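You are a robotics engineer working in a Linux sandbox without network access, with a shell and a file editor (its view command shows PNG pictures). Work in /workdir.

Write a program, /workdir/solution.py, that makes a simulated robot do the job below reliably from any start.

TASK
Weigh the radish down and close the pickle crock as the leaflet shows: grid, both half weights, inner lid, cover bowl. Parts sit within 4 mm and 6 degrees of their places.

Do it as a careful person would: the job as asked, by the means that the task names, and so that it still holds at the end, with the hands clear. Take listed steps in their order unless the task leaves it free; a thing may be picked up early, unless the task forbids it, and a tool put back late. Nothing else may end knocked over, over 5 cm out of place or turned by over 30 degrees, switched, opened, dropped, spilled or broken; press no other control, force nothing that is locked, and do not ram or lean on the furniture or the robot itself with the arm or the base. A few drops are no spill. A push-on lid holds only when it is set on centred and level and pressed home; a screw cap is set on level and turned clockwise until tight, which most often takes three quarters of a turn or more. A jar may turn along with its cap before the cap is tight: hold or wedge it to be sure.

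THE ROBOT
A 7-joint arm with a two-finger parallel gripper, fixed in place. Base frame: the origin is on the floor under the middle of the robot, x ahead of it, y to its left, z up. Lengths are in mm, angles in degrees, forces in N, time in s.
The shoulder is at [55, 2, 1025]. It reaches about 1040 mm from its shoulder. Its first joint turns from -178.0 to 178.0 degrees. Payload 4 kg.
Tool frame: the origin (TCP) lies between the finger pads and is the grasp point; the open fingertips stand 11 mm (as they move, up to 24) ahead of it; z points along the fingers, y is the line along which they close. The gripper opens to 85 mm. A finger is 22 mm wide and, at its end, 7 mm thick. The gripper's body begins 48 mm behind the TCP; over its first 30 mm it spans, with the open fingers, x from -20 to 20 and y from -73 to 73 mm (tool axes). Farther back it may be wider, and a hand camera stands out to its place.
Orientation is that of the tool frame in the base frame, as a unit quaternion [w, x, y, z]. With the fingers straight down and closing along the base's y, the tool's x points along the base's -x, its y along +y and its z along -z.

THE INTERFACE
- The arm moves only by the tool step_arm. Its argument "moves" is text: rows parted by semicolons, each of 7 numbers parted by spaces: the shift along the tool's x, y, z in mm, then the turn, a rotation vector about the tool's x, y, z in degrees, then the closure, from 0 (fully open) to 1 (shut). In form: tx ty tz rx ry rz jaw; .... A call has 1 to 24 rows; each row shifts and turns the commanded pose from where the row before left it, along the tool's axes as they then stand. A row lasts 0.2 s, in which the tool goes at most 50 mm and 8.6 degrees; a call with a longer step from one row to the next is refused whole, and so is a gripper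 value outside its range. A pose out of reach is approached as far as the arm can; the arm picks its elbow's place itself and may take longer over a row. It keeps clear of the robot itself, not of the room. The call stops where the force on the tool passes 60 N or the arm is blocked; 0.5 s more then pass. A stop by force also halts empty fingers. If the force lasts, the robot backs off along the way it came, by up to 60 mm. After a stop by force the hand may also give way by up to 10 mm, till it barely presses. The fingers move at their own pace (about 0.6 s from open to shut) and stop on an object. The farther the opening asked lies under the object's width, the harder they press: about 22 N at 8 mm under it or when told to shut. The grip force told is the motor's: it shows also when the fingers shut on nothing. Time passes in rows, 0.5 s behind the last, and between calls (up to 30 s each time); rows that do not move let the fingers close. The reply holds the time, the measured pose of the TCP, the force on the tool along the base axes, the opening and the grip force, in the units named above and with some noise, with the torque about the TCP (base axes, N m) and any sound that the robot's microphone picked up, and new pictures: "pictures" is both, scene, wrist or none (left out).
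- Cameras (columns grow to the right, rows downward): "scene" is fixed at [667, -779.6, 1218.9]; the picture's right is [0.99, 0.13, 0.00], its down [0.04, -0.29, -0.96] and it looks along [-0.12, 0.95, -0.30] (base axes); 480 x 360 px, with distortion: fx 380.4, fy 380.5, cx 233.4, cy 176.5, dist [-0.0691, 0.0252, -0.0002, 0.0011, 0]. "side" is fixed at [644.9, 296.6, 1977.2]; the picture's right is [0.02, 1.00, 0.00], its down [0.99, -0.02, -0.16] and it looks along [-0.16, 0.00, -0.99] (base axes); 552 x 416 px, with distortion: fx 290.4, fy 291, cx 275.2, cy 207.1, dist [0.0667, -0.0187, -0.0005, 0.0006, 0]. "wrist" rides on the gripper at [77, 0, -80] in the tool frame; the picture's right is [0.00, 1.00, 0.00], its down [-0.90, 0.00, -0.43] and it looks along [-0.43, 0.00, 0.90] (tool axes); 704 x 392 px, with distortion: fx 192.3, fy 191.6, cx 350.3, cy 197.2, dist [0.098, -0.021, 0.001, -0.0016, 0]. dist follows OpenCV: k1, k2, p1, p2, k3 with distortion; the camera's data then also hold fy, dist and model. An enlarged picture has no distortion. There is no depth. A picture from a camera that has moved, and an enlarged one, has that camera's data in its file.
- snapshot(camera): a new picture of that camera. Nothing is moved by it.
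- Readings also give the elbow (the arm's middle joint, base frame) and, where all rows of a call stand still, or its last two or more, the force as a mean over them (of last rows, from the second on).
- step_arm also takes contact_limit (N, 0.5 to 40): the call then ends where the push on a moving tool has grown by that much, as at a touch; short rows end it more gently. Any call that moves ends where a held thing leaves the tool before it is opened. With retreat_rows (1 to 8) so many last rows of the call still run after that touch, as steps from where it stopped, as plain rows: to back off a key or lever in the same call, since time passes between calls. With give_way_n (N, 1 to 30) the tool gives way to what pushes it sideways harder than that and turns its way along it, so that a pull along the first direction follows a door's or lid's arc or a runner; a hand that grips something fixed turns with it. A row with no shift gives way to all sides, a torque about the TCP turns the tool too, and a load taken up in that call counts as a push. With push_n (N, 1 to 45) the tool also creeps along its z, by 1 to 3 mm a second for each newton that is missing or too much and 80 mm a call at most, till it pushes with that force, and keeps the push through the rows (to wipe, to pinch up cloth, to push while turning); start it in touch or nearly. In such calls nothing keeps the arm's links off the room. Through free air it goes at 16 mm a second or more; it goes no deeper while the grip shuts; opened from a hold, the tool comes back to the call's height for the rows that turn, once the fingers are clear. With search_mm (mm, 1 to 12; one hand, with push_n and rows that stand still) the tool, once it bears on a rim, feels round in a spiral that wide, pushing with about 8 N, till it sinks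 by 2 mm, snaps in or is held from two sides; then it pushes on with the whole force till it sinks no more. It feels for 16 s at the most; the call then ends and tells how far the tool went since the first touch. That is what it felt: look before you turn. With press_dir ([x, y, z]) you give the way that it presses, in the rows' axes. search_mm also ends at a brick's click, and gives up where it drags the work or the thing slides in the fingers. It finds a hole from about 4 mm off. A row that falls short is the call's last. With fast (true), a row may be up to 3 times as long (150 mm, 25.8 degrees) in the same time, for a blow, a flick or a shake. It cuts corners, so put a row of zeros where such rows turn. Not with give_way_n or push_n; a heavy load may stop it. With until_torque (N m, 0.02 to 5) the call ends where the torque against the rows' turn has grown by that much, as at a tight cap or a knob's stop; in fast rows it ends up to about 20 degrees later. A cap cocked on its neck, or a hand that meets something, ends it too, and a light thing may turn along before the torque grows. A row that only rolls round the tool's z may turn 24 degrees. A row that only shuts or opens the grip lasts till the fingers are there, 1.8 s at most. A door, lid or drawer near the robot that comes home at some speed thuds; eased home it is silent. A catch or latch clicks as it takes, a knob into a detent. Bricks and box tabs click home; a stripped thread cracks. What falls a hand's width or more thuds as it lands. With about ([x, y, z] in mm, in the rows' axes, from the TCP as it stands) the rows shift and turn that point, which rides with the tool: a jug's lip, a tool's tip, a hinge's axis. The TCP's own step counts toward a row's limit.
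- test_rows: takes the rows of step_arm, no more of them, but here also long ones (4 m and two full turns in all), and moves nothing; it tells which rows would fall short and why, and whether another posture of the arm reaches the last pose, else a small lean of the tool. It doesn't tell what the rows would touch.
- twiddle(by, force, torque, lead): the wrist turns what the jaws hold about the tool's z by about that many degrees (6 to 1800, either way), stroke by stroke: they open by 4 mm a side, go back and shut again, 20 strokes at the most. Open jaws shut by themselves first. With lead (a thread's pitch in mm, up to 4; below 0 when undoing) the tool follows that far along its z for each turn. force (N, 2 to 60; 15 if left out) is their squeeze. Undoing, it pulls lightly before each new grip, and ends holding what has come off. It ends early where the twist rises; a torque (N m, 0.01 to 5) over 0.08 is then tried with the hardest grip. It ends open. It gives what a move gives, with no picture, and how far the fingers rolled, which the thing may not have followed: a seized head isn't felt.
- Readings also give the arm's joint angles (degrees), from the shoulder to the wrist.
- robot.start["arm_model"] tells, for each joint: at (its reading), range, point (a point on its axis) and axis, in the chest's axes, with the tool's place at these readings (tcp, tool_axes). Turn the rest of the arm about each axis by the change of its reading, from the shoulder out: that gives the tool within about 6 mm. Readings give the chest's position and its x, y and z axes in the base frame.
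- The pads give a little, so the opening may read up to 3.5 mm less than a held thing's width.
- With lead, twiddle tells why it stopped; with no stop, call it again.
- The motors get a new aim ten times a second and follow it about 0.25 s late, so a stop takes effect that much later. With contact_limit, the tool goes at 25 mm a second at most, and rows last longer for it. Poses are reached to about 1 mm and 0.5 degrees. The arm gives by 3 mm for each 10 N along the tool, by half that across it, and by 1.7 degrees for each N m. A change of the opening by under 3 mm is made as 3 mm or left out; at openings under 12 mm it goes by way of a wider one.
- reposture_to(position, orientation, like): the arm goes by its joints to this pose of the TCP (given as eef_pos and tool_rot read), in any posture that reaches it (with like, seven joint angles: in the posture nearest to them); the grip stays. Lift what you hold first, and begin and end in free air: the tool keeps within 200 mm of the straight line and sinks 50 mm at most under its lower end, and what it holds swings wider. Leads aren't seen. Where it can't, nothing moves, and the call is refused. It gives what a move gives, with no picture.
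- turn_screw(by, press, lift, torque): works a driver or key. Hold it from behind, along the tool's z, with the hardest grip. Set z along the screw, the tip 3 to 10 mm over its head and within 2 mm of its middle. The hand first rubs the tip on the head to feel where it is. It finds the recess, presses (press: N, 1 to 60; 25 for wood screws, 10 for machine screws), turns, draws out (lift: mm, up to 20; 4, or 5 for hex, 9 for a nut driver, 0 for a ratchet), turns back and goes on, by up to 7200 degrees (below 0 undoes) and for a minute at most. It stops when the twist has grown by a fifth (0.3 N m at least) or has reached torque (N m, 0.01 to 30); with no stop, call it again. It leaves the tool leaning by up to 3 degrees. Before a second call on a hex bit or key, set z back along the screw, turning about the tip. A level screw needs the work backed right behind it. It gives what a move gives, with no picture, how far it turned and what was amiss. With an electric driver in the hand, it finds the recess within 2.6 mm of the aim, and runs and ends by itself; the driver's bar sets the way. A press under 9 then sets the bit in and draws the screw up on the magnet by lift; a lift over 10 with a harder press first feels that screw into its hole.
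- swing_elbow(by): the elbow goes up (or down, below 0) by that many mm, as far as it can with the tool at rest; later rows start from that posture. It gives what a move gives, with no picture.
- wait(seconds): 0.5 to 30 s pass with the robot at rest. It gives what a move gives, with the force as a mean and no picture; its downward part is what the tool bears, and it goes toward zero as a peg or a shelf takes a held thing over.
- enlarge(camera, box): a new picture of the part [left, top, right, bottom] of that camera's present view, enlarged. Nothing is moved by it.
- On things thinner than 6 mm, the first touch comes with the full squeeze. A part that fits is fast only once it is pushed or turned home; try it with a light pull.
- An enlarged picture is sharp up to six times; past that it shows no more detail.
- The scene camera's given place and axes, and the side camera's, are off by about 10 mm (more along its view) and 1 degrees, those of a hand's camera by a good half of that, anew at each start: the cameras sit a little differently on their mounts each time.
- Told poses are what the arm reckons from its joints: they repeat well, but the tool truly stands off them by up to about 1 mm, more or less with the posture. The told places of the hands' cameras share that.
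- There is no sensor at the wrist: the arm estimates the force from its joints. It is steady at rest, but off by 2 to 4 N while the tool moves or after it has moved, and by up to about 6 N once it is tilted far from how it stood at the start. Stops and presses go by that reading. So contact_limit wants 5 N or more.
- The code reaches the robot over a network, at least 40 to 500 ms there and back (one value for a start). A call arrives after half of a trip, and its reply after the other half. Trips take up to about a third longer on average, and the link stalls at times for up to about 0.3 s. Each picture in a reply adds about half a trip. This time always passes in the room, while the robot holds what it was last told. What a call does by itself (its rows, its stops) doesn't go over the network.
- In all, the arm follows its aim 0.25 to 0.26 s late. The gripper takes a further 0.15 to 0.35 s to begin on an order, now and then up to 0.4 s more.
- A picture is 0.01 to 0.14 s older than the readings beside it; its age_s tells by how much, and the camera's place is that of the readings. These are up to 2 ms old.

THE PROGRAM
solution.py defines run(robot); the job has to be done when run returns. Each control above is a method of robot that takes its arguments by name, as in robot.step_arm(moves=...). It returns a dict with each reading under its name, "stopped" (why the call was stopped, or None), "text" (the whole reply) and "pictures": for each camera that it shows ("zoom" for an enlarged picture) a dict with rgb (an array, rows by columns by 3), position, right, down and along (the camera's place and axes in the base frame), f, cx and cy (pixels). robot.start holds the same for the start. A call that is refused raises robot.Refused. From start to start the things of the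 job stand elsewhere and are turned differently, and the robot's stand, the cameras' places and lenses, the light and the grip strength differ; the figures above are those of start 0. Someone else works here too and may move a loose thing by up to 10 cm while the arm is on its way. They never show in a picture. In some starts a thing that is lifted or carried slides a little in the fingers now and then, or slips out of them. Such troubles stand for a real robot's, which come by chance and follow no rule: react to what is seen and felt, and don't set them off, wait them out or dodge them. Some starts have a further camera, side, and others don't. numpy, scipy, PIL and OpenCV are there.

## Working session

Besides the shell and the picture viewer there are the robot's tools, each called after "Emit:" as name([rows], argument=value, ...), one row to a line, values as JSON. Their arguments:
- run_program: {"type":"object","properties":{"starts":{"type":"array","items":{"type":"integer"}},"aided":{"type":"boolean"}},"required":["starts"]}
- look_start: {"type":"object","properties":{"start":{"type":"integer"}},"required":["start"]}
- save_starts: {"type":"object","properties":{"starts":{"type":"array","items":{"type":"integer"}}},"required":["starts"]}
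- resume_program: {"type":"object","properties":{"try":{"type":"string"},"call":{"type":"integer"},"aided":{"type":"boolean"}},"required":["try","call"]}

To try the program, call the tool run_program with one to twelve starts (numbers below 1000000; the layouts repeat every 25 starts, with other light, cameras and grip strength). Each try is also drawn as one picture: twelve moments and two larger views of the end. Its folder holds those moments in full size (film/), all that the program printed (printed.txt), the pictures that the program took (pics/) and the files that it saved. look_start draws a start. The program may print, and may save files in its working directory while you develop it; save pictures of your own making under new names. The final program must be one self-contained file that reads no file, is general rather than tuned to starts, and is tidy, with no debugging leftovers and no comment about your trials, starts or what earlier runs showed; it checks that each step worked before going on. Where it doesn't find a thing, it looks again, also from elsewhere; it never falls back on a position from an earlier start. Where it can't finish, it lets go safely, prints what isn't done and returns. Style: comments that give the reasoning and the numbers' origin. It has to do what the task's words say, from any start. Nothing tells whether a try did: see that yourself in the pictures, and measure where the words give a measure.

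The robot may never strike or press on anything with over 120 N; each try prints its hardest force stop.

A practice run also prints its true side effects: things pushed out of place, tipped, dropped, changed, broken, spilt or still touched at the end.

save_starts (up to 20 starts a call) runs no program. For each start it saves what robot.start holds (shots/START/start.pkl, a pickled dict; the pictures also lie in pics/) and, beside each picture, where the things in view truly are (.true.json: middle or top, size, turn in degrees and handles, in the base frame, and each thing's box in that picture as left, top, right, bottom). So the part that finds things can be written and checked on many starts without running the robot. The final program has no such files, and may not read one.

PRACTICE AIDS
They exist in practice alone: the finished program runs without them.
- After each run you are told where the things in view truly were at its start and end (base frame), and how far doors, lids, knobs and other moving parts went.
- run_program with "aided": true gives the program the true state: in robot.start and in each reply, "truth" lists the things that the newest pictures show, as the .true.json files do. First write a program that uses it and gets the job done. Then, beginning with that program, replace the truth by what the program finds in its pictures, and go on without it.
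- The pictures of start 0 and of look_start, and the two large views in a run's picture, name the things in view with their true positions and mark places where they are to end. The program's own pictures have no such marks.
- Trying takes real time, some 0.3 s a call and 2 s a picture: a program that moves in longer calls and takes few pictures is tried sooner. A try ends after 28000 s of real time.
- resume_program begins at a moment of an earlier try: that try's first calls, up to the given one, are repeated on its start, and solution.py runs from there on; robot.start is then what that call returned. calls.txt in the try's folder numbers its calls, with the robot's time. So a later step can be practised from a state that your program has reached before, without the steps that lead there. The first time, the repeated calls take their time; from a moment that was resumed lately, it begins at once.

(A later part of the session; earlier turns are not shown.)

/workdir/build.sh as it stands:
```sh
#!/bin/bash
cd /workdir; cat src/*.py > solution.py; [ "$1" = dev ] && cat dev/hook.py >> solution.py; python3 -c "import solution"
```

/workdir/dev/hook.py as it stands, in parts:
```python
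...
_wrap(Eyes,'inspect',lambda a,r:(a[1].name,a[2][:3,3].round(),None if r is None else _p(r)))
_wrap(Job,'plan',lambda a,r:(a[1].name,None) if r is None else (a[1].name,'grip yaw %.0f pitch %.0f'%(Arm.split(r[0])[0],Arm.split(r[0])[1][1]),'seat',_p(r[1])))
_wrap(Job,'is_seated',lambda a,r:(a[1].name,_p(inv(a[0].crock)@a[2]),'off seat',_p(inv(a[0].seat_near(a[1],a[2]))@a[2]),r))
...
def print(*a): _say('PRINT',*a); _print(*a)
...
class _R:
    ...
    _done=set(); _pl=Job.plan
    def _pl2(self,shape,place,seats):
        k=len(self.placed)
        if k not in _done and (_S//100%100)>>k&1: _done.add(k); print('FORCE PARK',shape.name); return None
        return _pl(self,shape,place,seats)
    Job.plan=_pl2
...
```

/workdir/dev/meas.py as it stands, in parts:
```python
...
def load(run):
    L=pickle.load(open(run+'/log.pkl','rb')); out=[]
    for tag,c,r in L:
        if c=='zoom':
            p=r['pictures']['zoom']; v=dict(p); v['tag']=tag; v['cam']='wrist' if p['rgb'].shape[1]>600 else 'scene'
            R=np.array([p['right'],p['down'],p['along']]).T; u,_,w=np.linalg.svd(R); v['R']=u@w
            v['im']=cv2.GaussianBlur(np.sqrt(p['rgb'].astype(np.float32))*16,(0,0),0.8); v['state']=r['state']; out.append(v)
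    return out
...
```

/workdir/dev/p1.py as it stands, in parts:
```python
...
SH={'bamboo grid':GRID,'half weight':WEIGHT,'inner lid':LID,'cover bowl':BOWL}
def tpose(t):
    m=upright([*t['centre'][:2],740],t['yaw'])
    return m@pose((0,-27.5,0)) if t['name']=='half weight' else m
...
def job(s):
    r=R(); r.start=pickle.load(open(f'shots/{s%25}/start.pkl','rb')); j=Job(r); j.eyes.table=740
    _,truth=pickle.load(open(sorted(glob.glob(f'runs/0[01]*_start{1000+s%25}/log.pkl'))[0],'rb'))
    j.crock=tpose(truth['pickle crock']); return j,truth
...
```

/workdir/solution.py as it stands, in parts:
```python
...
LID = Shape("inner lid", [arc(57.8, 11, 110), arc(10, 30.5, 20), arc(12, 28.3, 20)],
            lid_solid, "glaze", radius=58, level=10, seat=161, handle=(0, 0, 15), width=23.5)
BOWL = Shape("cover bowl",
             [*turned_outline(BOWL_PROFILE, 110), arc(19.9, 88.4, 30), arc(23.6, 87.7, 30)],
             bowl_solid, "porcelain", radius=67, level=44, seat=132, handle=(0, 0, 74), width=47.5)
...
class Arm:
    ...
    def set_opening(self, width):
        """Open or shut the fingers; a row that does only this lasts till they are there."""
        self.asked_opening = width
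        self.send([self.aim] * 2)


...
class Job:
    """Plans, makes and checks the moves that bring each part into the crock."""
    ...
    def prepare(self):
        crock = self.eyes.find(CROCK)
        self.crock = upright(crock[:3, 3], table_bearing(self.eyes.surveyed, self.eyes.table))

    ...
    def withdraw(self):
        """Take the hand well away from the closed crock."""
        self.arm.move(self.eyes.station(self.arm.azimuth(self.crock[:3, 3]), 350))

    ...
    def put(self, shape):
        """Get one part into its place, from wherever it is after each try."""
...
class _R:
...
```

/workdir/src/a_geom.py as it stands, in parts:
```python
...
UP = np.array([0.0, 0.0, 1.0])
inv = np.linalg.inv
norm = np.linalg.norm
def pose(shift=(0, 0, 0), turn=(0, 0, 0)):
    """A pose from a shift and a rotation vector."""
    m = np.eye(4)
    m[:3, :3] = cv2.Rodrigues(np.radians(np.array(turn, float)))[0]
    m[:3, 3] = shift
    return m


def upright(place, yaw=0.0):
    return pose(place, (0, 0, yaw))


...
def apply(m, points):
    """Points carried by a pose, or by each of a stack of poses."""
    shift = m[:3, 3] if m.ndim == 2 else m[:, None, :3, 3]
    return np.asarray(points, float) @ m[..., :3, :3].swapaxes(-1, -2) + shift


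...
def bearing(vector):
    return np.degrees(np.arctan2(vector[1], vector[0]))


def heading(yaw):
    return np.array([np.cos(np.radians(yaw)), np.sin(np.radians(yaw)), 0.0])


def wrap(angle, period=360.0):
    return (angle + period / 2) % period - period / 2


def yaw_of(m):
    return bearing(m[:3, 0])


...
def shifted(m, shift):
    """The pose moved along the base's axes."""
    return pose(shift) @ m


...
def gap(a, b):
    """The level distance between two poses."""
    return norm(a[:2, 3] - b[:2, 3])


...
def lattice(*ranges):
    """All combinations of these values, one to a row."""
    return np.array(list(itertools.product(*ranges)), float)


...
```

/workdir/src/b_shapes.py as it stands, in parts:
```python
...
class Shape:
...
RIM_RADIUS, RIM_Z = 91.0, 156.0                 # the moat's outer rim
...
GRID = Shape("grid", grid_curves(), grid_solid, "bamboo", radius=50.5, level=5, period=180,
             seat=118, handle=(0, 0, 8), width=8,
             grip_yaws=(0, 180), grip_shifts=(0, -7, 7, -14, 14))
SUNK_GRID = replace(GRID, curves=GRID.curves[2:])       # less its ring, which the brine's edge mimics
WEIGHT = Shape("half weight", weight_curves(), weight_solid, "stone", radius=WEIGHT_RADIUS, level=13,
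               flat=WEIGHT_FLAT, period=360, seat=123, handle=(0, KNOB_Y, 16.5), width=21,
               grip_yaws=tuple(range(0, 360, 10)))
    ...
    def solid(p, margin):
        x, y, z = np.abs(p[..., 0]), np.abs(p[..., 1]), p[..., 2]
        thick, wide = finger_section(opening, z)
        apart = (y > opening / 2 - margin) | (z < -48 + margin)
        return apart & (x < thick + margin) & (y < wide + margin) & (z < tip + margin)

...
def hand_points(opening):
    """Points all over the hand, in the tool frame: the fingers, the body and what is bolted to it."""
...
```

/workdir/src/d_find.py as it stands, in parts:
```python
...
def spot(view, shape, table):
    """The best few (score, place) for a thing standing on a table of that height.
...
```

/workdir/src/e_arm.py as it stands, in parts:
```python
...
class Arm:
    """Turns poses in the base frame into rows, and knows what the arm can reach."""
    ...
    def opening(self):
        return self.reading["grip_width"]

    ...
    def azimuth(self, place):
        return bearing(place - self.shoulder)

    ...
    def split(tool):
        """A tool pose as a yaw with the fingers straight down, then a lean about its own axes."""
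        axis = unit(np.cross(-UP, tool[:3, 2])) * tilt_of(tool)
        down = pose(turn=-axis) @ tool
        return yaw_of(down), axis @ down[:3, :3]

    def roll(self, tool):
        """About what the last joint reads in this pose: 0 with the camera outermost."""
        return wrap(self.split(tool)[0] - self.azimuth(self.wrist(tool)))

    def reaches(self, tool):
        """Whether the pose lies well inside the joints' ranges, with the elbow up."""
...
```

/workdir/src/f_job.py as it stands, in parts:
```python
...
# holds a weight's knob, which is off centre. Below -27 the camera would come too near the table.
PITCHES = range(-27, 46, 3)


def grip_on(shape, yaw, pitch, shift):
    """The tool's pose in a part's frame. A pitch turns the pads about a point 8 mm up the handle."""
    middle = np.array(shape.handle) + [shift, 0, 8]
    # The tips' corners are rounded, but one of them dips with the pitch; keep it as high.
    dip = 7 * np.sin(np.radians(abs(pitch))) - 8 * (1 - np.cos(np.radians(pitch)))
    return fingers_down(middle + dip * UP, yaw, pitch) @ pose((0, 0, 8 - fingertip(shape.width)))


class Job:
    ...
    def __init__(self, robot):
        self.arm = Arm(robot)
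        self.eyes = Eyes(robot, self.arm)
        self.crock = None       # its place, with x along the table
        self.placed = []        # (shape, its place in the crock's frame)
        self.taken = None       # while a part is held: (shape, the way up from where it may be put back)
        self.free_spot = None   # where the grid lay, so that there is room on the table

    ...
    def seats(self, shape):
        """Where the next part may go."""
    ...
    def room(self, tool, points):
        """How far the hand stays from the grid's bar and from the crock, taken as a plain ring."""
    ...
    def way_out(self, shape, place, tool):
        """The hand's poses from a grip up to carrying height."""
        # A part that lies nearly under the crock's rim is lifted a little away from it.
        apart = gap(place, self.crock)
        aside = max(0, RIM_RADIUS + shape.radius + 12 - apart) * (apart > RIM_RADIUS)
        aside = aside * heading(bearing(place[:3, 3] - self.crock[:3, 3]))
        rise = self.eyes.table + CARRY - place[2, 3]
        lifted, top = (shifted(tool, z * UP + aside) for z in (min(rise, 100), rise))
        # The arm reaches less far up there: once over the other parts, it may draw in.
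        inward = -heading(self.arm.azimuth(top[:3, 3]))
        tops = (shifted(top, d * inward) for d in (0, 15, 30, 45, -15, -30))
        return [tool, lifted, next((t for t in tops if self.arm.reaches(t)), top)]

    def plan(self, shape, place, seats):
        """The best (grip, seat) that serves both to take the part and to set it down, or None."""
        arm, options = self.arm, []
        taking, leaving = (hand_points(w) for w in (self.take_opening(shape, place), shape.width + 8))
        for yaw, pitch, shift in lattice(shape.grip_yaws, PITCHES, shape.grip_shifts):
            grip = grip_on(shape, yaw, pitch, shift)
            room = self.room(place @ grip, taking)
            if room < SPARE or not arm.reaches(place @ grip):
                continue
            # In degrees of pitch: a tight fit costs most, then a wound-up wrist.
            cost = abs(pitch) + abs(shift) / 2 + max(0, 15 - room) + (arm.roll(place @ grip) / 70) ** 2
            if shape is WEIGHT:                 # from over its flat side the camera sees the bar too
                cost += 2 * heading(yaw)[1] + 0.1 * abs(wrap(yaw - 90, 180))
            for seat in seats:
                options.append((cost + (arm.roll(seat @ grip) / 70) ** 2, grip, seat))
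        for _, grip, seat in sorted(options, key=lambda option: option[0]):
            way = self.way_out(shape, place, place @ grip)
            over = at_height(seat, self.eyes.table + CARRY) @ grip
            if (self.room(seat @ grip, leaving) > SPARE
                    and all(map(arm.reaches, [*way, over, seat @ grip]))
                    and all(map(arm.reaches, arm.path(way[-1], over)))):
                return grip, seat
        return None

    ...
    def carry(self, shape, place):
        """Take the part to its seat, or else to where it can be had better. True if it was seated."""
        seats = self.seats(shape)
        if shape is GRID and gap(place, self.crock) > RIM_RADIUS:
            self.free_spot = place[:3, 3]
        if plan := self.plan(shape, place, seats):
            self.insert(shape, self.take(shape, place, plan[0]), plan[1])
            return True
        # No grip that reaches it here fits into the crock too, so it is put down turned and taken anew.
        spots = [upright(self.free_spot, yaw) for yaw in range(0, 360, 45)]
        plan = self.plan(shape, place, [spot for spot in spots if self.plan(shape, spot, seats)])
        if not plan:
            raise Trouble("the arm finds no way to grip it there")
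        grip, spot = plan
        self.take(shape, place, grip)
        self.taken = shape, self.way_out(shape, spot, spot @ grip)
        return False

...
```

```bash
cd /workdir; cat > dev/p4.py <<'E'
exec(open('/workdir/dev/p1.py').read().split("if __name__")[0])
for s in (0,1,5,21,24):
    j,truth=job(s); print(s,[(t['name'],t['centre'],t['size'],t['yaw']) for t in truth.values() if t['name'] not in SH])
# real moves, from the logs
import re
for d in sorted(glob.glob('runs/0*_start*/dev.txt')):
    if re.search(r'start9\d{5}',d): continue
    L=open(d).read().split('\n'); last=None
    for i,l in enumerate(L):
        m=re.match(r"inspect \('([a-z ]+)', .*'\[ *([-\d.]+) +([-\d.]+)",l)
        if m:
            p=np.array([float(m.group(2)),float(m.group(3))])
            if last is not None and flag: print(d.split('/')[1],m.group(1),'%.0f'%norm(p-last),'dir to radial %.0f'%wrap(bearing(p-last)-bearing(last-[55,0])),end=' | ')
            last=p; flag=False
        if 'no longer where' in l: flag=True
E
python3 dev/p4.py
```

```text
0 [('pickle crock', [516.0, 304.0, 824.0], [184.0, 184.0, 168.0], -45.0)]
1 [('leaflet', [729.0, 446.0, 873.0], [420.0, 193.0, 265.0], -108.0), ('pickle crock', [530.0, 0.0, 824.0], [184.0, 184.0, 168.0], -90.0)]
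5 [('pickle crock', [530.0, 0.0, 824.0], [184.0, 184.0, 168.0], -90.0)]
21 [('pickle crock', [480.0, -150.0, 824.0], [184.0, 184.0, 168.0], -90.0), ('leaflet', [746.0, 185.0, 873.0], [420.0, 193.0, 265.0], -108.0)]
24 [('pickle crock', [516.0, 375.0, 824.0], [184.0, 184.0, 168.0], -45.0)]
013_start2014 grid 0 dir to radial 37 | 013_start2014 crock 174 dir to radial 29 | 013_start2014 grid 0 dir to radial 100 | 013_start2014 grid 0 dir to radial 100 | 013_start2014 grid 0 dir to radial -170 | 013_start2014 grid 0 dir to radial -114 | 014_start2001 half weight 249 dir to radial -113 | 014_start2014 half weight 62 dir to radial 76 | 016_start2004 half weight 71 dir to radial -67 | 017_start2006 grid 67 dir to radial -172 | 019_start2017 grid 94 dir to radial -23 | 019_start2017 half weight 0 dir to radial -46 | 019_start2019 half weight 81 dir to radial 96 | 019_start2020 half weight 3 dir to radial 63 | 019_start2020 half weight 73 dir to radial 96 | 019_start2022 half weight 65 dir to radial -153 | 019_start2022 half weight 3 dir to radial -71 | 019_start2022 half weight 2 dir to radial -33 | 019_start2022 half weight 4 dir to radial -83 | 019_start2023 half weight 2 dir to radial 41 | 019_start2023 half weight 1 dir to radial 58 | 019_start2023 half weight 2 dir to radial 80 | 019_start2024 cover bowl 56 dir to radial -23 | 019_start2026 grid 4 dir to radial -93 | 020_start2022 half weight 71 dir to radial -139 | 022_start3000 grid 68 dir to radial -107 | 022_start3001 half weight 66 dir to radial -155 | 022_start3003 grid 58 dir to radial -154 | 022_start3004 grid 58 dir to radial 117 | 022_start3007 grid 96 dir to radial 66 | 022_start3008 half weight 89 dir to radial -178 | 023_start3005 grid 99 dir to radial -77 | 024_start3013 grid 79 dir to radial 158 | 028_start4000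 grid 67 dir to radial -91 | 029_start4001 half weight 54 dir to radial 160 | 029_start4002 half weight 112 dir to radial 115 | 029_start4005 grid 58 dir to radial -46 | 029_start4006 half weight 74 dir to radial -2 | 029_start4007 half weight 98 dir to radial -43 | 029_start4008 half weight 51 dir to radial 59 | 029_start4009 half weight 63 dir to radial 75 | 029_start4012 half weight 60 dir to radial -176 | 030_start4016 grid 96 dir to radial 40 | 030_start4024 inner lid 92 dir to radial 81 | 031_start161736 grid 78 dir to radial 112 | 031_start71727 half weight 84 dir to radial -88 | 031_start91729 grid 65 dir to radial 126 | 
```

```bash
cd /workdir; cat > dev/p2.py <<'E'
exec(open('/workdir/dev/p1.py').read().split("if __name__")[0])
seed=int(sys.argv[1]); N=int(sys.argv[2]); rng=np.random.default_rng(seed); C=collections.Counter(); t0=time.time(); T=[]
cases=[]
for s in range(25):
    j,truth=job(s)
    parts=[t for t in truth.values() if t['name'] in SH]
    for t in parts:
        sh=SH[t['name']]
        for k in range(N):
            P=shifted(tpose(t),rng.uniform(50,100)*heading(rng.uniform(0,360)))@pose(turn=(0,0,rng.uniform(-15,15)))
            c=apply(P,[0,27.5*(sh is WEIGHT),0]); rad=sh.radius
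            side=rng.choice([0,180,-1]) if sh is WEIGHT else -1
            if norm((c-j.crock[:3,3])[:2])<92+rad: continue
            if any(u is not t and norm(c[:2]-u['centre'][:2])<rad+SH[u['name']].radius for u in parts if list(SH.values()).index(SH[u['name']])>=list(SH.values()).index(sh)): continue
            j.placed=[] if sh is GRID else [(GRID,upright(118*UP))]+([(WEIGHT,upright(123*UP,side))] if side>=0 else [])
            j.free_spot=P[:3,3] if sh is GRID else tpose([u for u in parts if 'grid' in u['name']][0])[:3,3]
            C[sh.name]+=1; seats=j.seats(sh); t1=time.time()
            h=apply(P,[sh.handle])[0]; info=f"{s} {sh.name} r {norm((h-j.arm.shoulder)[:2]):.0f} yaw-rad {wrap(yaw_of(P)-j.arm.azimuth(h)):.0f} crock {gap(P,j.crock):.0f} at {wrap(bearing(j.crock[:3,3]-h)-j.arm.azimuth(h)):.0f}"
            plan=j.plan(sh,P,seats)
            if not plan:
                spots=[upright(j.free_spot,y) for y in range(0,360,45)]
                plan=j.plan(sh,P,[p for p in spots if j.plan(sh,p,seats)])
                C[sh.name+(' park' if plan else ' none')]+=1
                if not plan: print('NONE',info,P[:2,3].round(),round(yaw_of(P)))
            T.append(time.time()-t1)
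            if plan:
                pts=apply(P@plan[0],hand_points(sh.width+20)); pitch=Arm.split(plan[0])[1][1]
                C['pitch>20']+=abs(pitch)>20
                for u in parts:
                    if u is t or list(SH.values()).index(SH[u['name']])<list(SH.values()).index(sh): continue
                    if SH[u['name']].solid(apply(inv(tpose(u)),pts),3).any(): C['hits']+=1; print('HIT',u['name'],info,'pitch %.0f'%pitch)
print(dict(C),'%.0fs'%(time.time()-t0),'max %.1fs'%max(T))
E
export OMP_NUM_THREADS=1 OPENBLAS_NUM_THREADS=1; (timeout 560 python3 dev/p2.py 1 8 > tmp/a.txt &  timeout 560 python3 dev/p2.py 2 8 > tmp/b.txt; wait); cat tmp/a.txt tmp/b.txt
```

```text
NONE 14 grid r 320 yaw-rad -6 crock 150 at 0 [380.  -0.] -6
NONE 16 grid r 643 yaw-rad 170 crock 146 at -118 [363. 567.] -128
{'grid': 166, 'pitch>20': np.int64(15), 'half weight': 350, 'inner lid': 179, 'cover bowl': 199, 'grid park': 2, 'grid none': 2, 'half weight park': 7} 176s max 2.6s
{'grid': 168, 'pitch>20': np.int64(28), 'half weight': 352, 'inner lid': 180, 'cover bowl': 198, 'grid park': 2, 'half weight park': 7} 175s max 2.3s
```

```bash
cd /workdir; awk '/plan \(.cover bowl/{c++} c>=1' runs/030_start4013/dev.txt | sed -n 8,32p | cut -c1-190; echo; grep -B8 -A6 'stopped 23 mm' runs/031_start81728/dev.txt | cut -c1-170
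```

```text
   t 240.6 14 to [ 561.8   69.7 1039.2] got [561.6, 69.9, 1039.3] F [0.1, 0.3, -2.7] w 47.9 J [ 22  28  25  72 -11  82   1]  
   t 244.4 11 to [ 410.5  411.8 1039.2] got [410.8, 411.4, 1040.6] F [1.7, 0.3, -5.2] w 47.9 J [54 32  9 63 -5 85 -1]  
  fit43 cover bowl [410.6 411.5 944.3] yaw 45.1 tilt 0.1 share 0.69 148 moved [ 0.1  0.  -0.3] [ 0. -0. -0.] 0.2s 
  fit44 crock [410.2 411.5 740.7] yaw 135.0 tilt 0.0 share 1.00 104 moved [ 0.  -0.1  0. ] [0. 0. 0.] 0.2s 
   t 246.4 1 to [ 410.5  411.8 1018.5] got [410.6, 411.5, 1019.3] F [1.4, -1.5, -2.3] w 47.9 J [54 33  9 66 -5 81 -1]  
  fit45 cover bowl [410.8 411.7 923.5] yaw 45.1 tilt 0.1 share 0.72 148 moved [0.1 0.  0.1] [-0.  0.  0.] 0.1s 
  fit46 crock [410.4 411.7 740.7] yaw 135.0 tilt 0.0 share 1.00 110 moved [ 0.  -0.2  0. ] [0. 0. 0.] 0.1s 
   t 248.3 1 to [ 410.6  411.9 1018.4] got [410.8, 411.3, 1019.0] F [1.2, -1.4, -2.1] w 47.9 J [54 33  9 66 -5 81 -1]  
   t 251.0 7 to [410.6 411.9 976.4] got [410.6, 411.7, 976.6] F [0.8, -0.6, -2.2] w 47.9 J [55 34 10 72 -6 74  0] 8 
   t 253.3 8 to [410.6 411.9 960.4] got [409.8, 412.1, 968.3] F [-0.2, 0.6, -1.5] w 47.9 J [55 35 10 73 -6 73  0] 6 stopped in row 7: the force on the tool changed by as much as was asked; t
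   t 254.9 2 to [409.8 412.1 968.3] got [410.0, 412.1, 968.4] F [-0.3, -1.1, 0.0] w 55.4 J [55 35 10 73 -6 73  0]  
   t 257.8 6 to [ 409.9  412.1 1040.7] got [409.7, 412.0, 1040.6] F [-0.8, -0.6, 0.6] w 55.4 J [55 32 10 63 -5 85 -1]  
   t 259.1 2 to [ 379.3  375.1 1040.7] got [379.1, 375.2, 1040.2] F [0.2, -0.5, 1.5] w 55.4 J [54 26  8 74 -4 80  3]  
  fit47 crock [412.2 412.1 740.7] yaw 135.0 tilt 0.0 share 1.00 240 moved [-1.  -1.6  0. ] [0. 0. 0.] 0.2s 
likeness cover bowl 0.79
  fit49 cover bowl [408.7 410.1 873.3] yaw 135.0 tilt 0.0 share 0.92 170 moved [1.1 3.9 0.6] [0. 0. 0.] 0.3s 
is_seated ('cover bowl', '[  1.1   3.9 132. ] yaw 0.0 tilt 0.0', 'off seat', '[1.1 3.9 0. ] yaw 0.0 tilt 0.0', False)
plan ('cover bowl', 'grip yaw -90 pitch 0', 'seat', '[412.2 412.1 872.7] yaw 135.0 tilt 0.0')
   t 262.3 2 to [ 408.7  410.1 1039.2] got [408.8, 410.4, 1038.5] F [0.4, -0.5, 0.6] w 55.4 J [54 33  9 63 -5 85 -1]  
   t 264.5 3 to [ 408.7  410.1 1013.2] got [408.4, 410.0, 1013.0] F [1.4, -0.3, 1.2] w 55.4 J [54 33  9 68 -5 80 -1] 12 
  fit50 cover bowl [408.6 410.4 872.7] yaw 135.0 tilt 0.0 share 0.88 162 moved [ 0.3 -0.1  0. ] [0. 0. 0.] 0.3s 
   t 266.4 1 to [408.6 410.4 998.2] got [408.7, 410.5, 998.0] F [0.7, -0.2, 0.9] w 55.4 J [54 33  9 70 -5 77 -1]  
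   t 268.9 8 to [408.6 410.4 968.2] got [408.9, 410.9, 967.7] F [0.0, -2.0, 0.0] w 55.4 J [54 34  8 73 -5 73 -1] 8 
   t 271.1 2 to [408.7 410.6 968. ] got [409.1, 411.0, 968.0] F [0.0, -1.9, 0.1] w 47.9 J [54 34  8 73 -5 73 -1]  
   t 273.4 7 to [ 408.6  410.4 1039.2] got [408.7, 410.7, 1039.3] F [0.3, -2.2, -4.1] w 47.9 J [55 32 10 63 -6 85 -1]  

   t 284.2 22 to [462.4 462.6 984.6] got [463.9, 462.6, 982.4] F [-1.4, -0.1, -2.6] w 20.9 J [46 46 -6 49  4 85 -6]  
  fit44 half weight [448.4 445.8 943.1] yaw -41.5 tilt 0.2 share 0.98 99 moved [ 0.8 -0.   1.5] [ 0.  -0.   3.5] 0.1s 
  fit45 crock [445.6 445.9 740.5] yaw 135.0 tilt 0.0 share 0.90 187 moved [-0.2 -0.6  0. ] [0. 0. 0.] 0.2s 
   t 286.7 1 to [459.4 459.6 962.1] got [460.0, 459.7, 960.6] F [-1.1, 3.0, -2.7] w 20.9 J [ 46  46  -6  54   4  81 -10]  
  fit46 half weight [443.6 443.6 921.1] yaw -44.9 tilt 0.3 share 0.97 99 moved [0.1 0.  0.1] [ 0.  -0.   0.1] 0.1s 
  fit47 crock [445.6 446.  740.5] yaw 135.0 tilt 0.0 share 0.89 180 moved [ 0.1 -0.1  0. ] [0. 0. 0.] 0.1s 
   t 289.1 1 to [459.3 459.7 962. ] got [460.0, 459.8, 960.3] F [0.3, 2.5, -0.8] w 20.9 J [ 46  46  -6  54   4  81 -10]  
   t 292.4 11 to [462.2 462.5 911. ] got [462.2, 462.9, 925.7] F [-0.7, 0.7, -0.8] w 20.5 J [ 46  47  -6  57   4  76 -10] 8 stopped in row 10: the force on the tool chang
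PRINT The half weight stopped 23 mm over its seat.
   t 293.8 2 to [462.2 462.9 983.1] got [461.9, 463.1, 983.1] F [1.0, 2.2, -3.4] w 20.5 J [ 47  46  -6  49   4  86 -10]  
   t 295.0 1 to [462.2 462.5 983. ] got [461.9, 463.3, 983.4] F [-0.5, 2.4, -2.3] w 20.5 J [ 47  46  -6  48   4  86 -10]  
  fit48 half weight [444.9 444.3 943.3] yaw -42.1 tilt 0.5 share 0.67 97 moved [-2.4  0.  -0.7] [ 0.  -0.   2.8] 0.2s 
  fit49 crock [445.8 446.1 740.5] yaw 135.0 tilt 0.0 share 0.88 186 moved [-0.1 -0.2  0. ] [0. 0. 0.] 0.2s 
   t 297.3 1 to [461.4 461.2 962.7] got [461.6, 460.8, 963.8] F [-0.6, 1.3, -0.4] w 20.5 J [ 47  45  -5  53   4  81 -13]  
  fit50 half weight [443.6 442.4 922.5] yaw -44.0 tilt 0.4 share 0.69 98 moved [-0.5  0.  -0.8] [-0.   0.   1.3] 0.1s 
```

```bash
cd /workdir; python3 - <<'E'
def edit(fn,pairs):
    s=open(fn).read()
    for a,b in pairs:
        assert s.count(a)==1,(fn,a,s.count(a))
        s=s.replace(a,b)
    open(fn,'w').write(s)
edit('src/f_job.py',[
('''PITCHES = range(-27, 46, 3)
''','''PITCHES = range(-27, 46, 3)
# Turns off the usual grips, for a part in a tight spot. The pads square the light grid's bar as
# they shut; turned by 20 degrees, it takes up 17 mm of their 28 mm opening.
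TWISTS = (0, -10, 10, -20, 20)
'''),
('''        lifted, top = (shifted(tool, z * UP + aside) for z in (min(rise, 100), rise))
        # The arm reaches less far up there: once over the other parts, it may draw in.
        inward = -heading(self.arm.azimuth(top[:3, 3]))
        tops = (shifted(top, d * inward) for d in (0, 15, 30, 45, -15, -30))
        return [tool, lifted, next((t for t in tops if self.arm.reaches(t)), top)]
''','''        # The arm reaches less far up there: once over the other parts, it may draw in.
        top = shifted(tool, rise * UP + aside)
        inward = -heading(self.arm.azimuth(top[:3, 3]))
        drawn = next((d * inward for d in (0, 15, 30, 45, -15, -30)
                      if self.arm.reaches(shifted(top, d * inward))), 0 * inward)
        # If that brings the part near the crock, it first has to be over the rim.
        clear = gap(shifted(place, aside + drawn), self.crock) > RIM_RADIUS + shape.radius + 10
        lifted = shifted(tool, min(rise, 100 if clear else RIM_Z + 15) * UP + aside)
        return [tool, lifted, shifted(top, drawn)]
'''),
('''    def plan(self, shape, place, seats):
''','''    def plan(self, shape, place, seats, twists=(0,)):
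'''),
('''        for yaw, pitch, shift in lattice(shape.grip_yaws, PITCHES, shape.grip_shifts):
            grip = grip_on(shape, yaw, pitch, shift)
''','''        for yaw, twist, pitch, shift in lattice(shape.grip_yaws, twists, PITCHES, shape.grip_shifts):
            grip = grip_on(shape, yaw + twist, pitch, shift)
'''),
('''            cost = abs(pitch) + abs(shift) / 2 + max(0, 15 - room) + (arm.roll(place @ grip) / 70) ** 2
''','''            cost = abs(pitch) + (abs(shift) + abs(twist)) / 2 + max(0, 15 - room)
            cost += (arm.roll(place @ grip) / 70) ** 2
'''),
('''        plan = self.plan(shape, place, [spot for spot in spots if self.plan(shape, spot, seats)])
''','''        spots = [spot for spot in spots if self.plan(shape, spot, seats)]
        plan = self.plan(shape, place, spots, TWISTS)
'''),
])
E
sed -i 's/plan=j.plan(sh,P,\[p for p in spots if j.plan(sh,p,seats)\])/plan=j.plan(sh,P,[p for p in spots if j.plan(sh,p,seats)],TWISTS)/' dev/p2.py
python3 - <<'E'
s=open('/workdir/dev/p2.py').read()
s=s.replace("            if norm((c-j.crock[:3,3])[:2])<92+rad: continue\n","            dc=norm((c-j.crock[:3,3])[:2])\n            if dc<92+rad: continue\n            if len(sys.argv)>3 and dc>92+rad+float(sys.argv[3]): continue\n")
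open('/workdir/dev/p2.py','w').write(s)
E
export OMP_NUM_THREADS=1 OPENBLAS_NUM_THREADS=1; (timeout 570 python3 dev/p2.py 1 150 20 > tmp/a.txt &  timeout 570 python3 dev/p2.py 2 150 20 > tmp/b.txt; wait); cat tmp/a.txt tmp/b.txt
```

```text
NONE 16 grid r 667 yaw-rad 164 crock 146 at -128 [389. 581.] -135
NONE 16 grid r 682 yaw-rad 161 crock 148 at -134 [406. 588.] -139
NONE 16 grid r 687 yaw-rad 170 crock 156 at -134 [402. 596.] -130
{'grid': 298, 'pitch>20': np.int64(80), 'grid park': 39, 'half weight': 138, 'inner lid': 270, 'cover bowl': 58, 'half weight park': 4, 'grid none': 3, 'inner lid park': 4} 114s max 3.6s
NONE 16 grid r 683 yaw-rad 156 crock 143 at -136 [413. 585.] -145
NONE 16 grid r 678 yaw-rad 170 crock 146 at -133 [402. 586.] -131
NONE 16 grid r 693 yaw-rad 161 crock 151 at -138 [417. 594.] -140
{'grid': 289, 'grid park': 42, 'pitch>20': np.int64(85), 'half weight': 119, 'inner lid': 310, 'cover bowl': 55, 'grid none': 3, 'half weight park': 6, 'inner lid park': 2} 121s max 3.8s
```

```bash
cd /workdir; python3 - <<'E'
def edit(fn,pairs):
    s=open(fn).read()
    for a,b in pairs:
        assert s.count(a)==1,(fn,a,s.count(a))
        s=s.replace(a,b)
    open(fn,'w').write(s)
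edit('src/b_shapes.py',[('grip_shifts=(0, -7, 7, -14, 14))','grip_shifts=tuple(range(-28, 29, 7)))')])
E
export OMP_NUM_THREADS=1 OPENBLAS_NUM_THREADS=1; (timeout 570 python3 dev/p2.py 1 150 20 > tmp/a.txt &  timeout 570 python3 dev/p2.py 2 150 20 > tmp/b.txt; wait); cat tmp/a.txt tmp/b.txt
```

```text
NONE 16 grid r 667 yaw-rad 164 crock 146 at -128 [389. 581.] -135
NONE 16 grid r 682 yaw-rad 161 crock 148 at -134 [406. 588.] -139
{'grid': 298, 'pitch>20': np.int64(77), 'grid park': 37, 'half weight': 138, 'inner lid': 270, 'cover bowl': 58, 'half weight park': 4, 'grid none': 2, 'inner lid park': 4} 138s max 3.7s
NONE 16 grid r 683 yaw-rad 156 crock 143 at -136 [413. 585.] -145
NONE 16 grid r 678 yaw-rad 170 crock 146 at -133 [402. 586.] -131
NONE 16 grid r 693 yaw-rad 161 crock 151 at -138 [417. 594.] -140
{'grid': 289, 'grid park': 40, 'pitch>20': np.int64(81), 'half weight': 119, 'inner lid': 310, 'cover bowl': 55, 'grid none': 3, 'half weight park': 6, 'inner lid park': 2} 146s max 4.0s
```

```bash
cd /workdir; cat > dev/p3.py <<'E'
exec(open('/workdir/dev/p1.py').read().split("if __name__")[0])
j,truth=job(16); j.placed=[]; arm=j.arm
for x,y,a in ((389,581,-135),(413,585,-145),(402,586,-131)):
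    P=upright((x,y,740),a); seats=j.seats(GRID)
    print([bool(j.plan(GRID,upright(P[:3,3],y),seats)) for y in range(0,180,15)], bool(j.plan(GRID,P,[upright((331,619,740),y) for y in range(0,360,45)],TWISTS)))
pts=hand_points(28)
for yaw in (160,180,200):
  for sh in (0,-14,-28):
    print('%4d %3d'%(yaw,sh),' '.join('%4.0f%s'%(j.room(P@grip_on(GRID,yaw,p,sh),pts),'r' if arm.reaches(P@grip_on(GRID,yaw,p,sh)) else ' ')+('w' if all(map(arm.reaches,j.way_out(GRID,P,P@grip_on(GRID,yaw,p,sh)))) else ' ') for p in range(-6,31,3)))
E
python3 dev/p3.py
```

```text
[True, False, False, False, True, True, True, True, True, True, True, True] True
[False, False, False, False, False, False, False, False, False, False, False, True] False
[False, False, False, False, True, True, True, True, True, True, True, True] True
 160   0  -19r   -19r   -18rw  -19rw  -18rw  -19rw  -19rw  -19rw  -19rw  -19rw  -19rw  -19rw  -19rw
 160 -14  -13    -15r   -16r   -18rw  -19rw  -19rw  -19rw  -19rw  -19rw  -19rw  -19rw  -19rw  -19rw
 160 -28   -2     -5     -7r    -9r   -11rw  -13rw  -14rw  -15rw  -15rw  -15rw  -15rw  -15rw  -15rw
 180   0   -9r   -13r   -17rw  -18rw  -18rw  -18rw  -19rw  -19rw  -19rw  -19rw  -19rw  -19rw  -19rw
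 180 -14    2     -2r    -6r   -10rw  -15rw  -19rw  -19rw  -19rw  -19rw  -19rw  -19rw  -19rw  -19rw
 180 -28   15     10      6r     1r    -3rw   -8rw  -12rw  -16rw  -19rw  -19rw  -19rw  -18rw  -19rw
 200   0    7r     3r    -0rw   -5rw  -10rw  -15rw  -19rw  -19rw  -19rw  -19rw  -19rw  -19rw  -19rw
 200 -14   13      9r     5r    -0rw   -5rw  -10rw  -13rw  -18rw  -19rw  -19rw  -19rw  -19rw  -19rw
 200 -28   21     16     12r     6r     0rw   -5rw  -10rw  -14rw  -18rw  -19rw  -19rw  -19rw  -19rw
```

```bash
cd /workdir; python3 - <<'E'
def edit(fn,pairs):
    s=open(fn).read()
    for a,b in pairs:
        assert s.count(a)==1,(fn,a,s.count(a))
        s=s.replace(a,b)
    open(fn,'w').write(s)
edit('src/f_job.py',[
('''        if shape is GRID and gap(place, self.crock) > RIM_RADIUS:
            self.free_spot''','''        if self.free_spot is None:
            self.free_spot'''),
('''# where the grid lay, so that there is room on the table''','''# where the first part lay, so that there is room on the table'''),
])
edit('dev/hook.py',[
('''    def _pl2(self,shape,place,seats):''','''    def _pl2(self,shape,place,seats,twists=(0,)):'''),
('''        return _pl(self,shape,place,seats)''','''        if len(twists)>1 and _S%2: twists=(-20,20)
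        return _pl(self,shape,place,seats,twists)'''),
])
E
./build.sh dev
```

```text
(no output)
```

Emit:
run_program(starts=[4024])

```text
start 4024: the program ran to its end; ended at 212 s after 125 calls; force stops 0; side effects: none; picture: runs/032_start4024/film.png
truly, at the start (base frame, mm): bamboo grid middle [318.0, 432.0, 754.0], turned -142.0 degrees; half weight middle [243.0, 628.0, 756.0], turned 11.0 degrees; half weight middle [129.0, 493.0, 756.0], turned -30.0 degrees; inner lid middle [695.0, 312.0, 755.0], turned -40.0 degrees; cover bowl middle [753.0, 20.0, 784.0], turned 173.0 degrees
truly, at the end (base frame, mm): bamboo grid middle [516.0, 375.0, 872.0], turned 135.0 degrees; half weight middle [497.0, 355.0, 879.0], turned 135.0 degrees; half weight middle [536.0, 395.0, 879.0], turned -45.0 degrees; inner lid middle [517.0, 376.0, 916.0], turned -24.0 degrees; cover bowl middle [516.0, 375.0, 916.0], turned -142.0 degrees; pickle crock middle [516.0, 375.0, 824.0], turned -45.0 degrees
The radish is weighed down and the crock is closed.
```

Emit:
run_program(starts=[930141,933107], aided=true)

```text
start 930141: the program ran to its end; ended at 293 s after 155 calls; force stops 0; side effects: none; picture: runs/033_start930141/film.png
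truly, at the start (base frame, mm): bamboo grid middle [331.0, 619.0, 754.0], turned -134.0 degrees; half weight middle [177.0, 572.0, 756.0], turned 88.0 degrees; half weight middle [45.0, 738.0, 756.0], turned 148.0 degrees; inner lid middle [640.0, 372.0, 755.0], turned 25.0 degrees; cover bowl middle [682.0, 173.0, 784.0], turned -139.0 degrees
truly, at the end (base frame, mm): bamboo grid middle [445.0, 446.0, 872.0], turned -45.0 degrees; half weight middle [425.0, 426.0, 879.0], turned 135.0 degrees; half weight middle [466.0, 466.0, 879.0], turned -46.0 degrees; inner lid middle [445.0, 446.0, 916.0], turned 41.0 degrees; cover bowl middle [446.0, 446.0, 916.0], turned -125.0 degrees; pickle crock middle [445.0, 446.0, 824.0], turned -45.0 degrees
FORCE PARK grid
Trouble with the inner lid: it is no longer where it was.
The radish is weighed down and the crock is closed.

start 933107: the program ran to its end; ended at 467 s after 227 calls; force stops 0; side effects: none; picture: runs/033_start933107/film.png
truly, at the start (base frame, mm): bamboo grid middle [437.0, -25.0, 754.0], turned -173.0 degrees; half weight middle [661.0, 146.0, 756.0], turned 171.0 degrees; half weight middle [462.0, 246.0, 756.0], turned 113.0 degrees; inner lid middle [563.0, -223.0, 755.0], turned -178.0 degrees; cover bowl middle [492.0, -427.0, 784.0], turned 176.0 degrees
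truly, at the end (base frame, mm): bamboo grid middle [631.0, -1.0, 872.0], turned 90.0 degrees; half weight middle [602.0, -1.0, 879.0], turned 90.0 degrees; half weight middle [659.0, 0.0, 879.0], turned -90.0 degrees; inner lid middle [630.0, 0.0, 916.0], turned -148.0 degrees; cover bowl middle [630.0, 0.0, 916.0], turned -140.0 degrees; pickle crock middle [630.0, 0.0, 824.0], turned -90.0 degrees
FORCE PARK grid
Trouble with the grid: it is no longer where it was.
FORCE PARK half weight
FORCE PARK half weight
FORCE PARK inner lid
Trouble with the inner lid: the fingers read 0 mm, so they do not hold its handle.
FORCE PARK cover bowl
The radish is weighed down and the crock is closed.
```

```bash
cd /workdir; grep -E 'plan|inspect|PRINT' runs/033_start930141/dev.txt | sed -n 1,16p | cut -c1-140; grep -n 'PRINT Trouble' runs/030_start4024/dev.txt | head -2; grep -A8 'no longer' runs/030_start4024/dev.txt | cut -c1-100; awk '$2>150 && $2<175' runs/030_start4024/calls.txt | tr '\n' ';'
```

```text
inspect ('crock', array([445., 446., 740.]), '[446.5 446.1 740.2] yaw 0.0 tilt 0.0')
inspect ('grid', array([334., 623., 740.]), '[331.7 619.8 740.2] yaw 45.8 tilt 0.0')
PRINT FORCE PARK grid
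plan ('grid', 'grip yaw 0 pitch 0', 'seat', '[446.5 446.1 858.2] yaw 135.0 tilt 0.0')
plan ('grid', 'grip yaw 0 pitch 0', 'seat', '[446.5 446.1 858.2] yaw 135.0 tilt 0.0')
plan ('grid', 'grip yaw 0 pitch 0', 'seat', '[446.5 446.1 858.2] yaw 135.0 tilt 0.0')
plan ('grid', 'grip yaw 0 pitch 0', 'seat', '[446.5 446.1 858.2] yaw 135.0 tilt 0.0')
plan ('grid', 'grip yaw 180 pitch 0', 'seat', '[446.5 446.1 858.2] yaw -45.0 tilt 0.0')
plan ('grid', 'grip yaw 180 pitch 0', 'seat', '[446.5 446.1 858.2] yaw -45.0 tilt 0.0')
plan ('grid', 'grip yaw 180 pitch 0', 'seat', '[446.5 446.1 858.2] yaw -45.0 tilt 0.0')
plan ('grid', 'grip yaw 180 pitch 0', 'seat', '[446.5 446.1 858.2] yaw -45.0 tilt 0.0')
plan ('grid', 'grip yaw 20 pitch 3', 'seat', '[331.7 619.8 740.2] yaw 45.0 tilt 0.0')
inspect ('grid', array([324., 602., 740.]), '[332.2 620.3 740.2] yaw 64.9 tilt 0.0')
plan ('grid', 'grip yaw 0 pitch 0', 'seat', '[446.1 446.3 858.2] yaw 135.0 tilt 0.0')
inspect ('half weight', array([202., 572., 740.]), '[204.6 571.9 740.2] yaw 88.3 tilt 0.0')
plan ('half weight', 'grip yaw -90 pitch 0', 'seat', '[444.9 445.7 863.2] yaw 134.6 tilt 0.0')
102:PRINT Trouble with the inner lid: it is no longer where it was.
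121:PRINT Trouble with the inner lid: the arm finds no way to grip it there.
PRINT Trouble with the inner lid: it is no longer where it was.
   t 156.9 14 to [ 649.4  289.4 1039.7] got [649.1, 289.9, 1040.2] F [-0.1, 0.6, -1.7] w 43.2 J [27 
   t 158.6 6 to [ 479.3  344.8 1039.7] got [478.1, 345.1, 1039.2] F [0.4, -0.2, -0.6] w 43.2 J [41 3
  fit35 crock [516.3 375.2 739.7] yaw 135.0 tilt 0.0 share 1.00 240 moved [-0.   0.1  0. ] [0. 0. 0.
likeness inner lid 0.37
   t 160.9 6 to [ 606.   268.7 1039.7] got [606.2, 268.1, 1039.3] F [-0.8, 0.3, -0.4] w 43.2 J [28 4
   t 162.6 5 to [ 606.9  363.3 1039.7] got [606.7, 364.0, 1039.9] F [0.6, 0.3, -0.5] w 43.2 J [35 50
  fit37 inner lid [668.  399.5 739.7] yaw 0.0 tilt 0.0 share 0.93 150 moved [ 1.  -6.8  0. ] [0. 0. 
inspect ('inner lid', array([649., 290., 740.]), '[668.  399.5 739.7] yaw 0.0 tilt 0.0')
85 153.3 s step_arm;86 153.3 s enlarge;87 156.9 s step_arm;88 158.6 s step_arm;89 158.7 s snapshot;90 158.8 s enlarge;91 160.9 s step_arm;92 160.9 s snapshot;93 162.6 s step_arm;94 162.7 s snapshot;95 162.8 s enlarge;96 166.3 s step_arm;97 166.4 s snapshot;98 166.5 s enlarge;99 167.6 s step_arm;100 167.7 s snapshot;101 168.7 s step_arm;102 168.8 s snapshot;103 169.0 s enlarge;104 172.7 s step_arm;105 172.7 s snapshot;106 172.8 s enlarge;107 174.0 s step_arm;108 174.0 s snapshot;
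```

Emit:
save_starts(starts=[4024])

```text
shots/4024: start.pkl, pics/000_scene.true.json, pics/000_wrist.true.json, pics/000_side.true.json
```

```bash
cd /workdir; cat > dev/resume.py <<'E'

def run(robot):
    r=_R(robot); st=dict(robot.start); s0=_pk.load(open('/workdir/shots/4024/start.pkl','rb'))
    st.setdefault('arm_model',s0['arm_model']); r.start=st
    job=Job(r); job.arm.set_opening(85); job.prepare()
    job.placed=[(GRID,upright(118*UP)),(WEIGHT,upright(123*UP)),(WEIGHT,upright(123*UP,180))]; job.free_spot=np.array([318,432,job.eyes.table])
    for s in (LID,BOWL): job.put(s)
    job.withdraw(); print('radish is done')
E
./build.sh dev; cat dev/resume.py >> solution.py; python3 -c "import solution"
```

```text
(no output)
```

Emit:
resume_program(try="030_start4024", call=89, aided=true)

```text
start 4024: the program ran to its end; ended at 295 s after 76 calls; force stops 0; side effects: none; picture: runs/035_start4024/film.png
truly, at the start (base frame, mm): bamboo grid middle [318.0, 432.0, 754.0], turned -142.0 degrees; half weight middle [243.0, 628.0, 756.0], turned 11.0 degrees; half weight middle [129.0, 493.0, 756.0], turned -30.0 degrees; inner lid middle [695.0, 312.0, 755.0], turned -40.0 degrees; cover bowl middle [753.0, 20.0, 784.0], turned 173.0 degrees
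truly, at the end (base frame, mm): bamboo grid middle [517.0, 375.0, 872.0], turned 135.0 degrees; half weight middle [496.0, 355.0, 879.0], turned 135.0 degrees; half weight middle [537.0, 395.0, 879.0], turned -45.0 degrees; inner lid middle [515.0, 375.0, 916.0], turned -103.0 degrees; cover bowl middle [517.0, 375.0, 916.0], turned -142.0 degrees; pickle crock middle [516.0, 375.0, 824.0], turned -45.0 degrees
radish is done
```

View /workdir/runs/035_start4024/film.png

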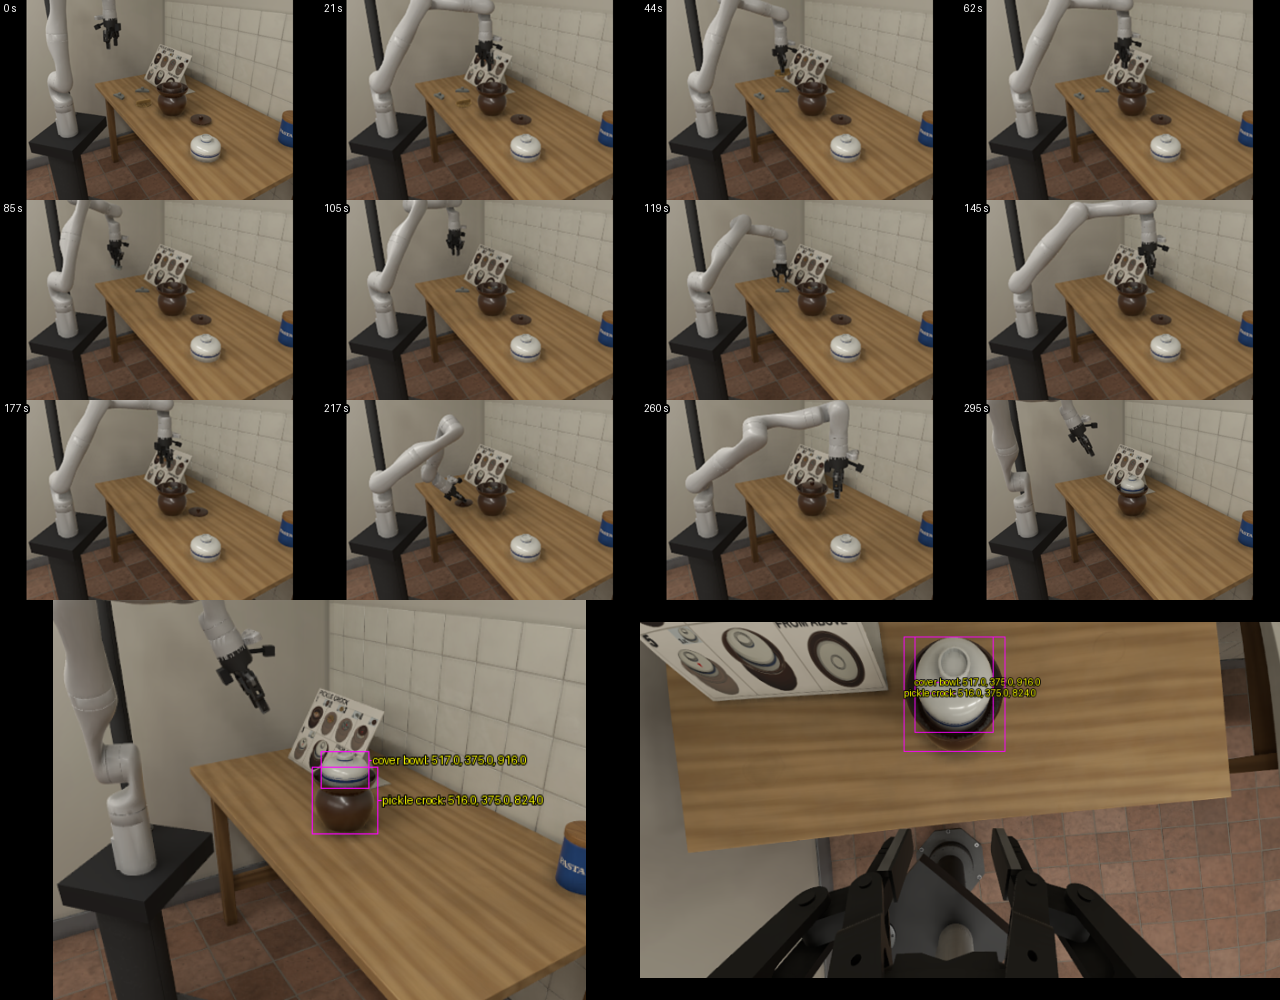

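```bash
cd /workdir; grep -E 'plan|inspect|PRINT' runs/035_start4024/dev.txt | grep -v "pitch 0'" | cut -c1-140
```

```text
inspect ('crock', array([517., 375., 740.]), '[516.2 375.1 739.9] yaw 0.0 tilt 0.0')
inspect ('inner lid', array([666., 403., 740.]), '[667.8 399.5 739.9] yaw 0.0 tilt 0.0')
plan ('inner lid', None)
plan ('inner lid', 'grip yaw 100 pitch 45', 'seat', '[318.  432.  739.9] yaw -45.0 tilt 0.0')
inspect ('inner lid', array([311., 424., 740.]), '[318.7 433.5 739.9] yaw 0.0 tilt 0.0')
inspect ('cover bowl', array([753.,  19., 740.]), '[753.1  20.2 739.9] yaw 0.0 tilt 0.0')
plan ('cover bowl', 'grip yaw 0 pitch 3', 'seat', '[516.3 375.3 871.9] yaw 45.0 tilt 0.0')
PRINT radish is done
```

```bash
cd /workdir; ./build.sh dev; export OMP_NUM_THREADS=1 OPENBLAS_NUM_THREADS=1; (timeout 570 python3 dev/p2.py 3 14 > tmp/a.txt &  timeout 570 python3 dev/p2.py 4 14 > tmp/b.txt; wait); cat tmp/a.txt tmp/b.txt
```

```text
{'grid': 284, 'pitch>20': np.int64(40), 'grid park': 4, 'half weight': 608, 'inner lid': 314, 'cover bowl': 347, 'half weight park': 10} 358s max 3.9s
{'grid': 282, 'pitch>20': np.int64(33), 'half weight': 619, 'inner lid': 315, 'cover bowl': 349, 'half weight park': 13, 'grid park': 1} 361s max 3.4s
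```

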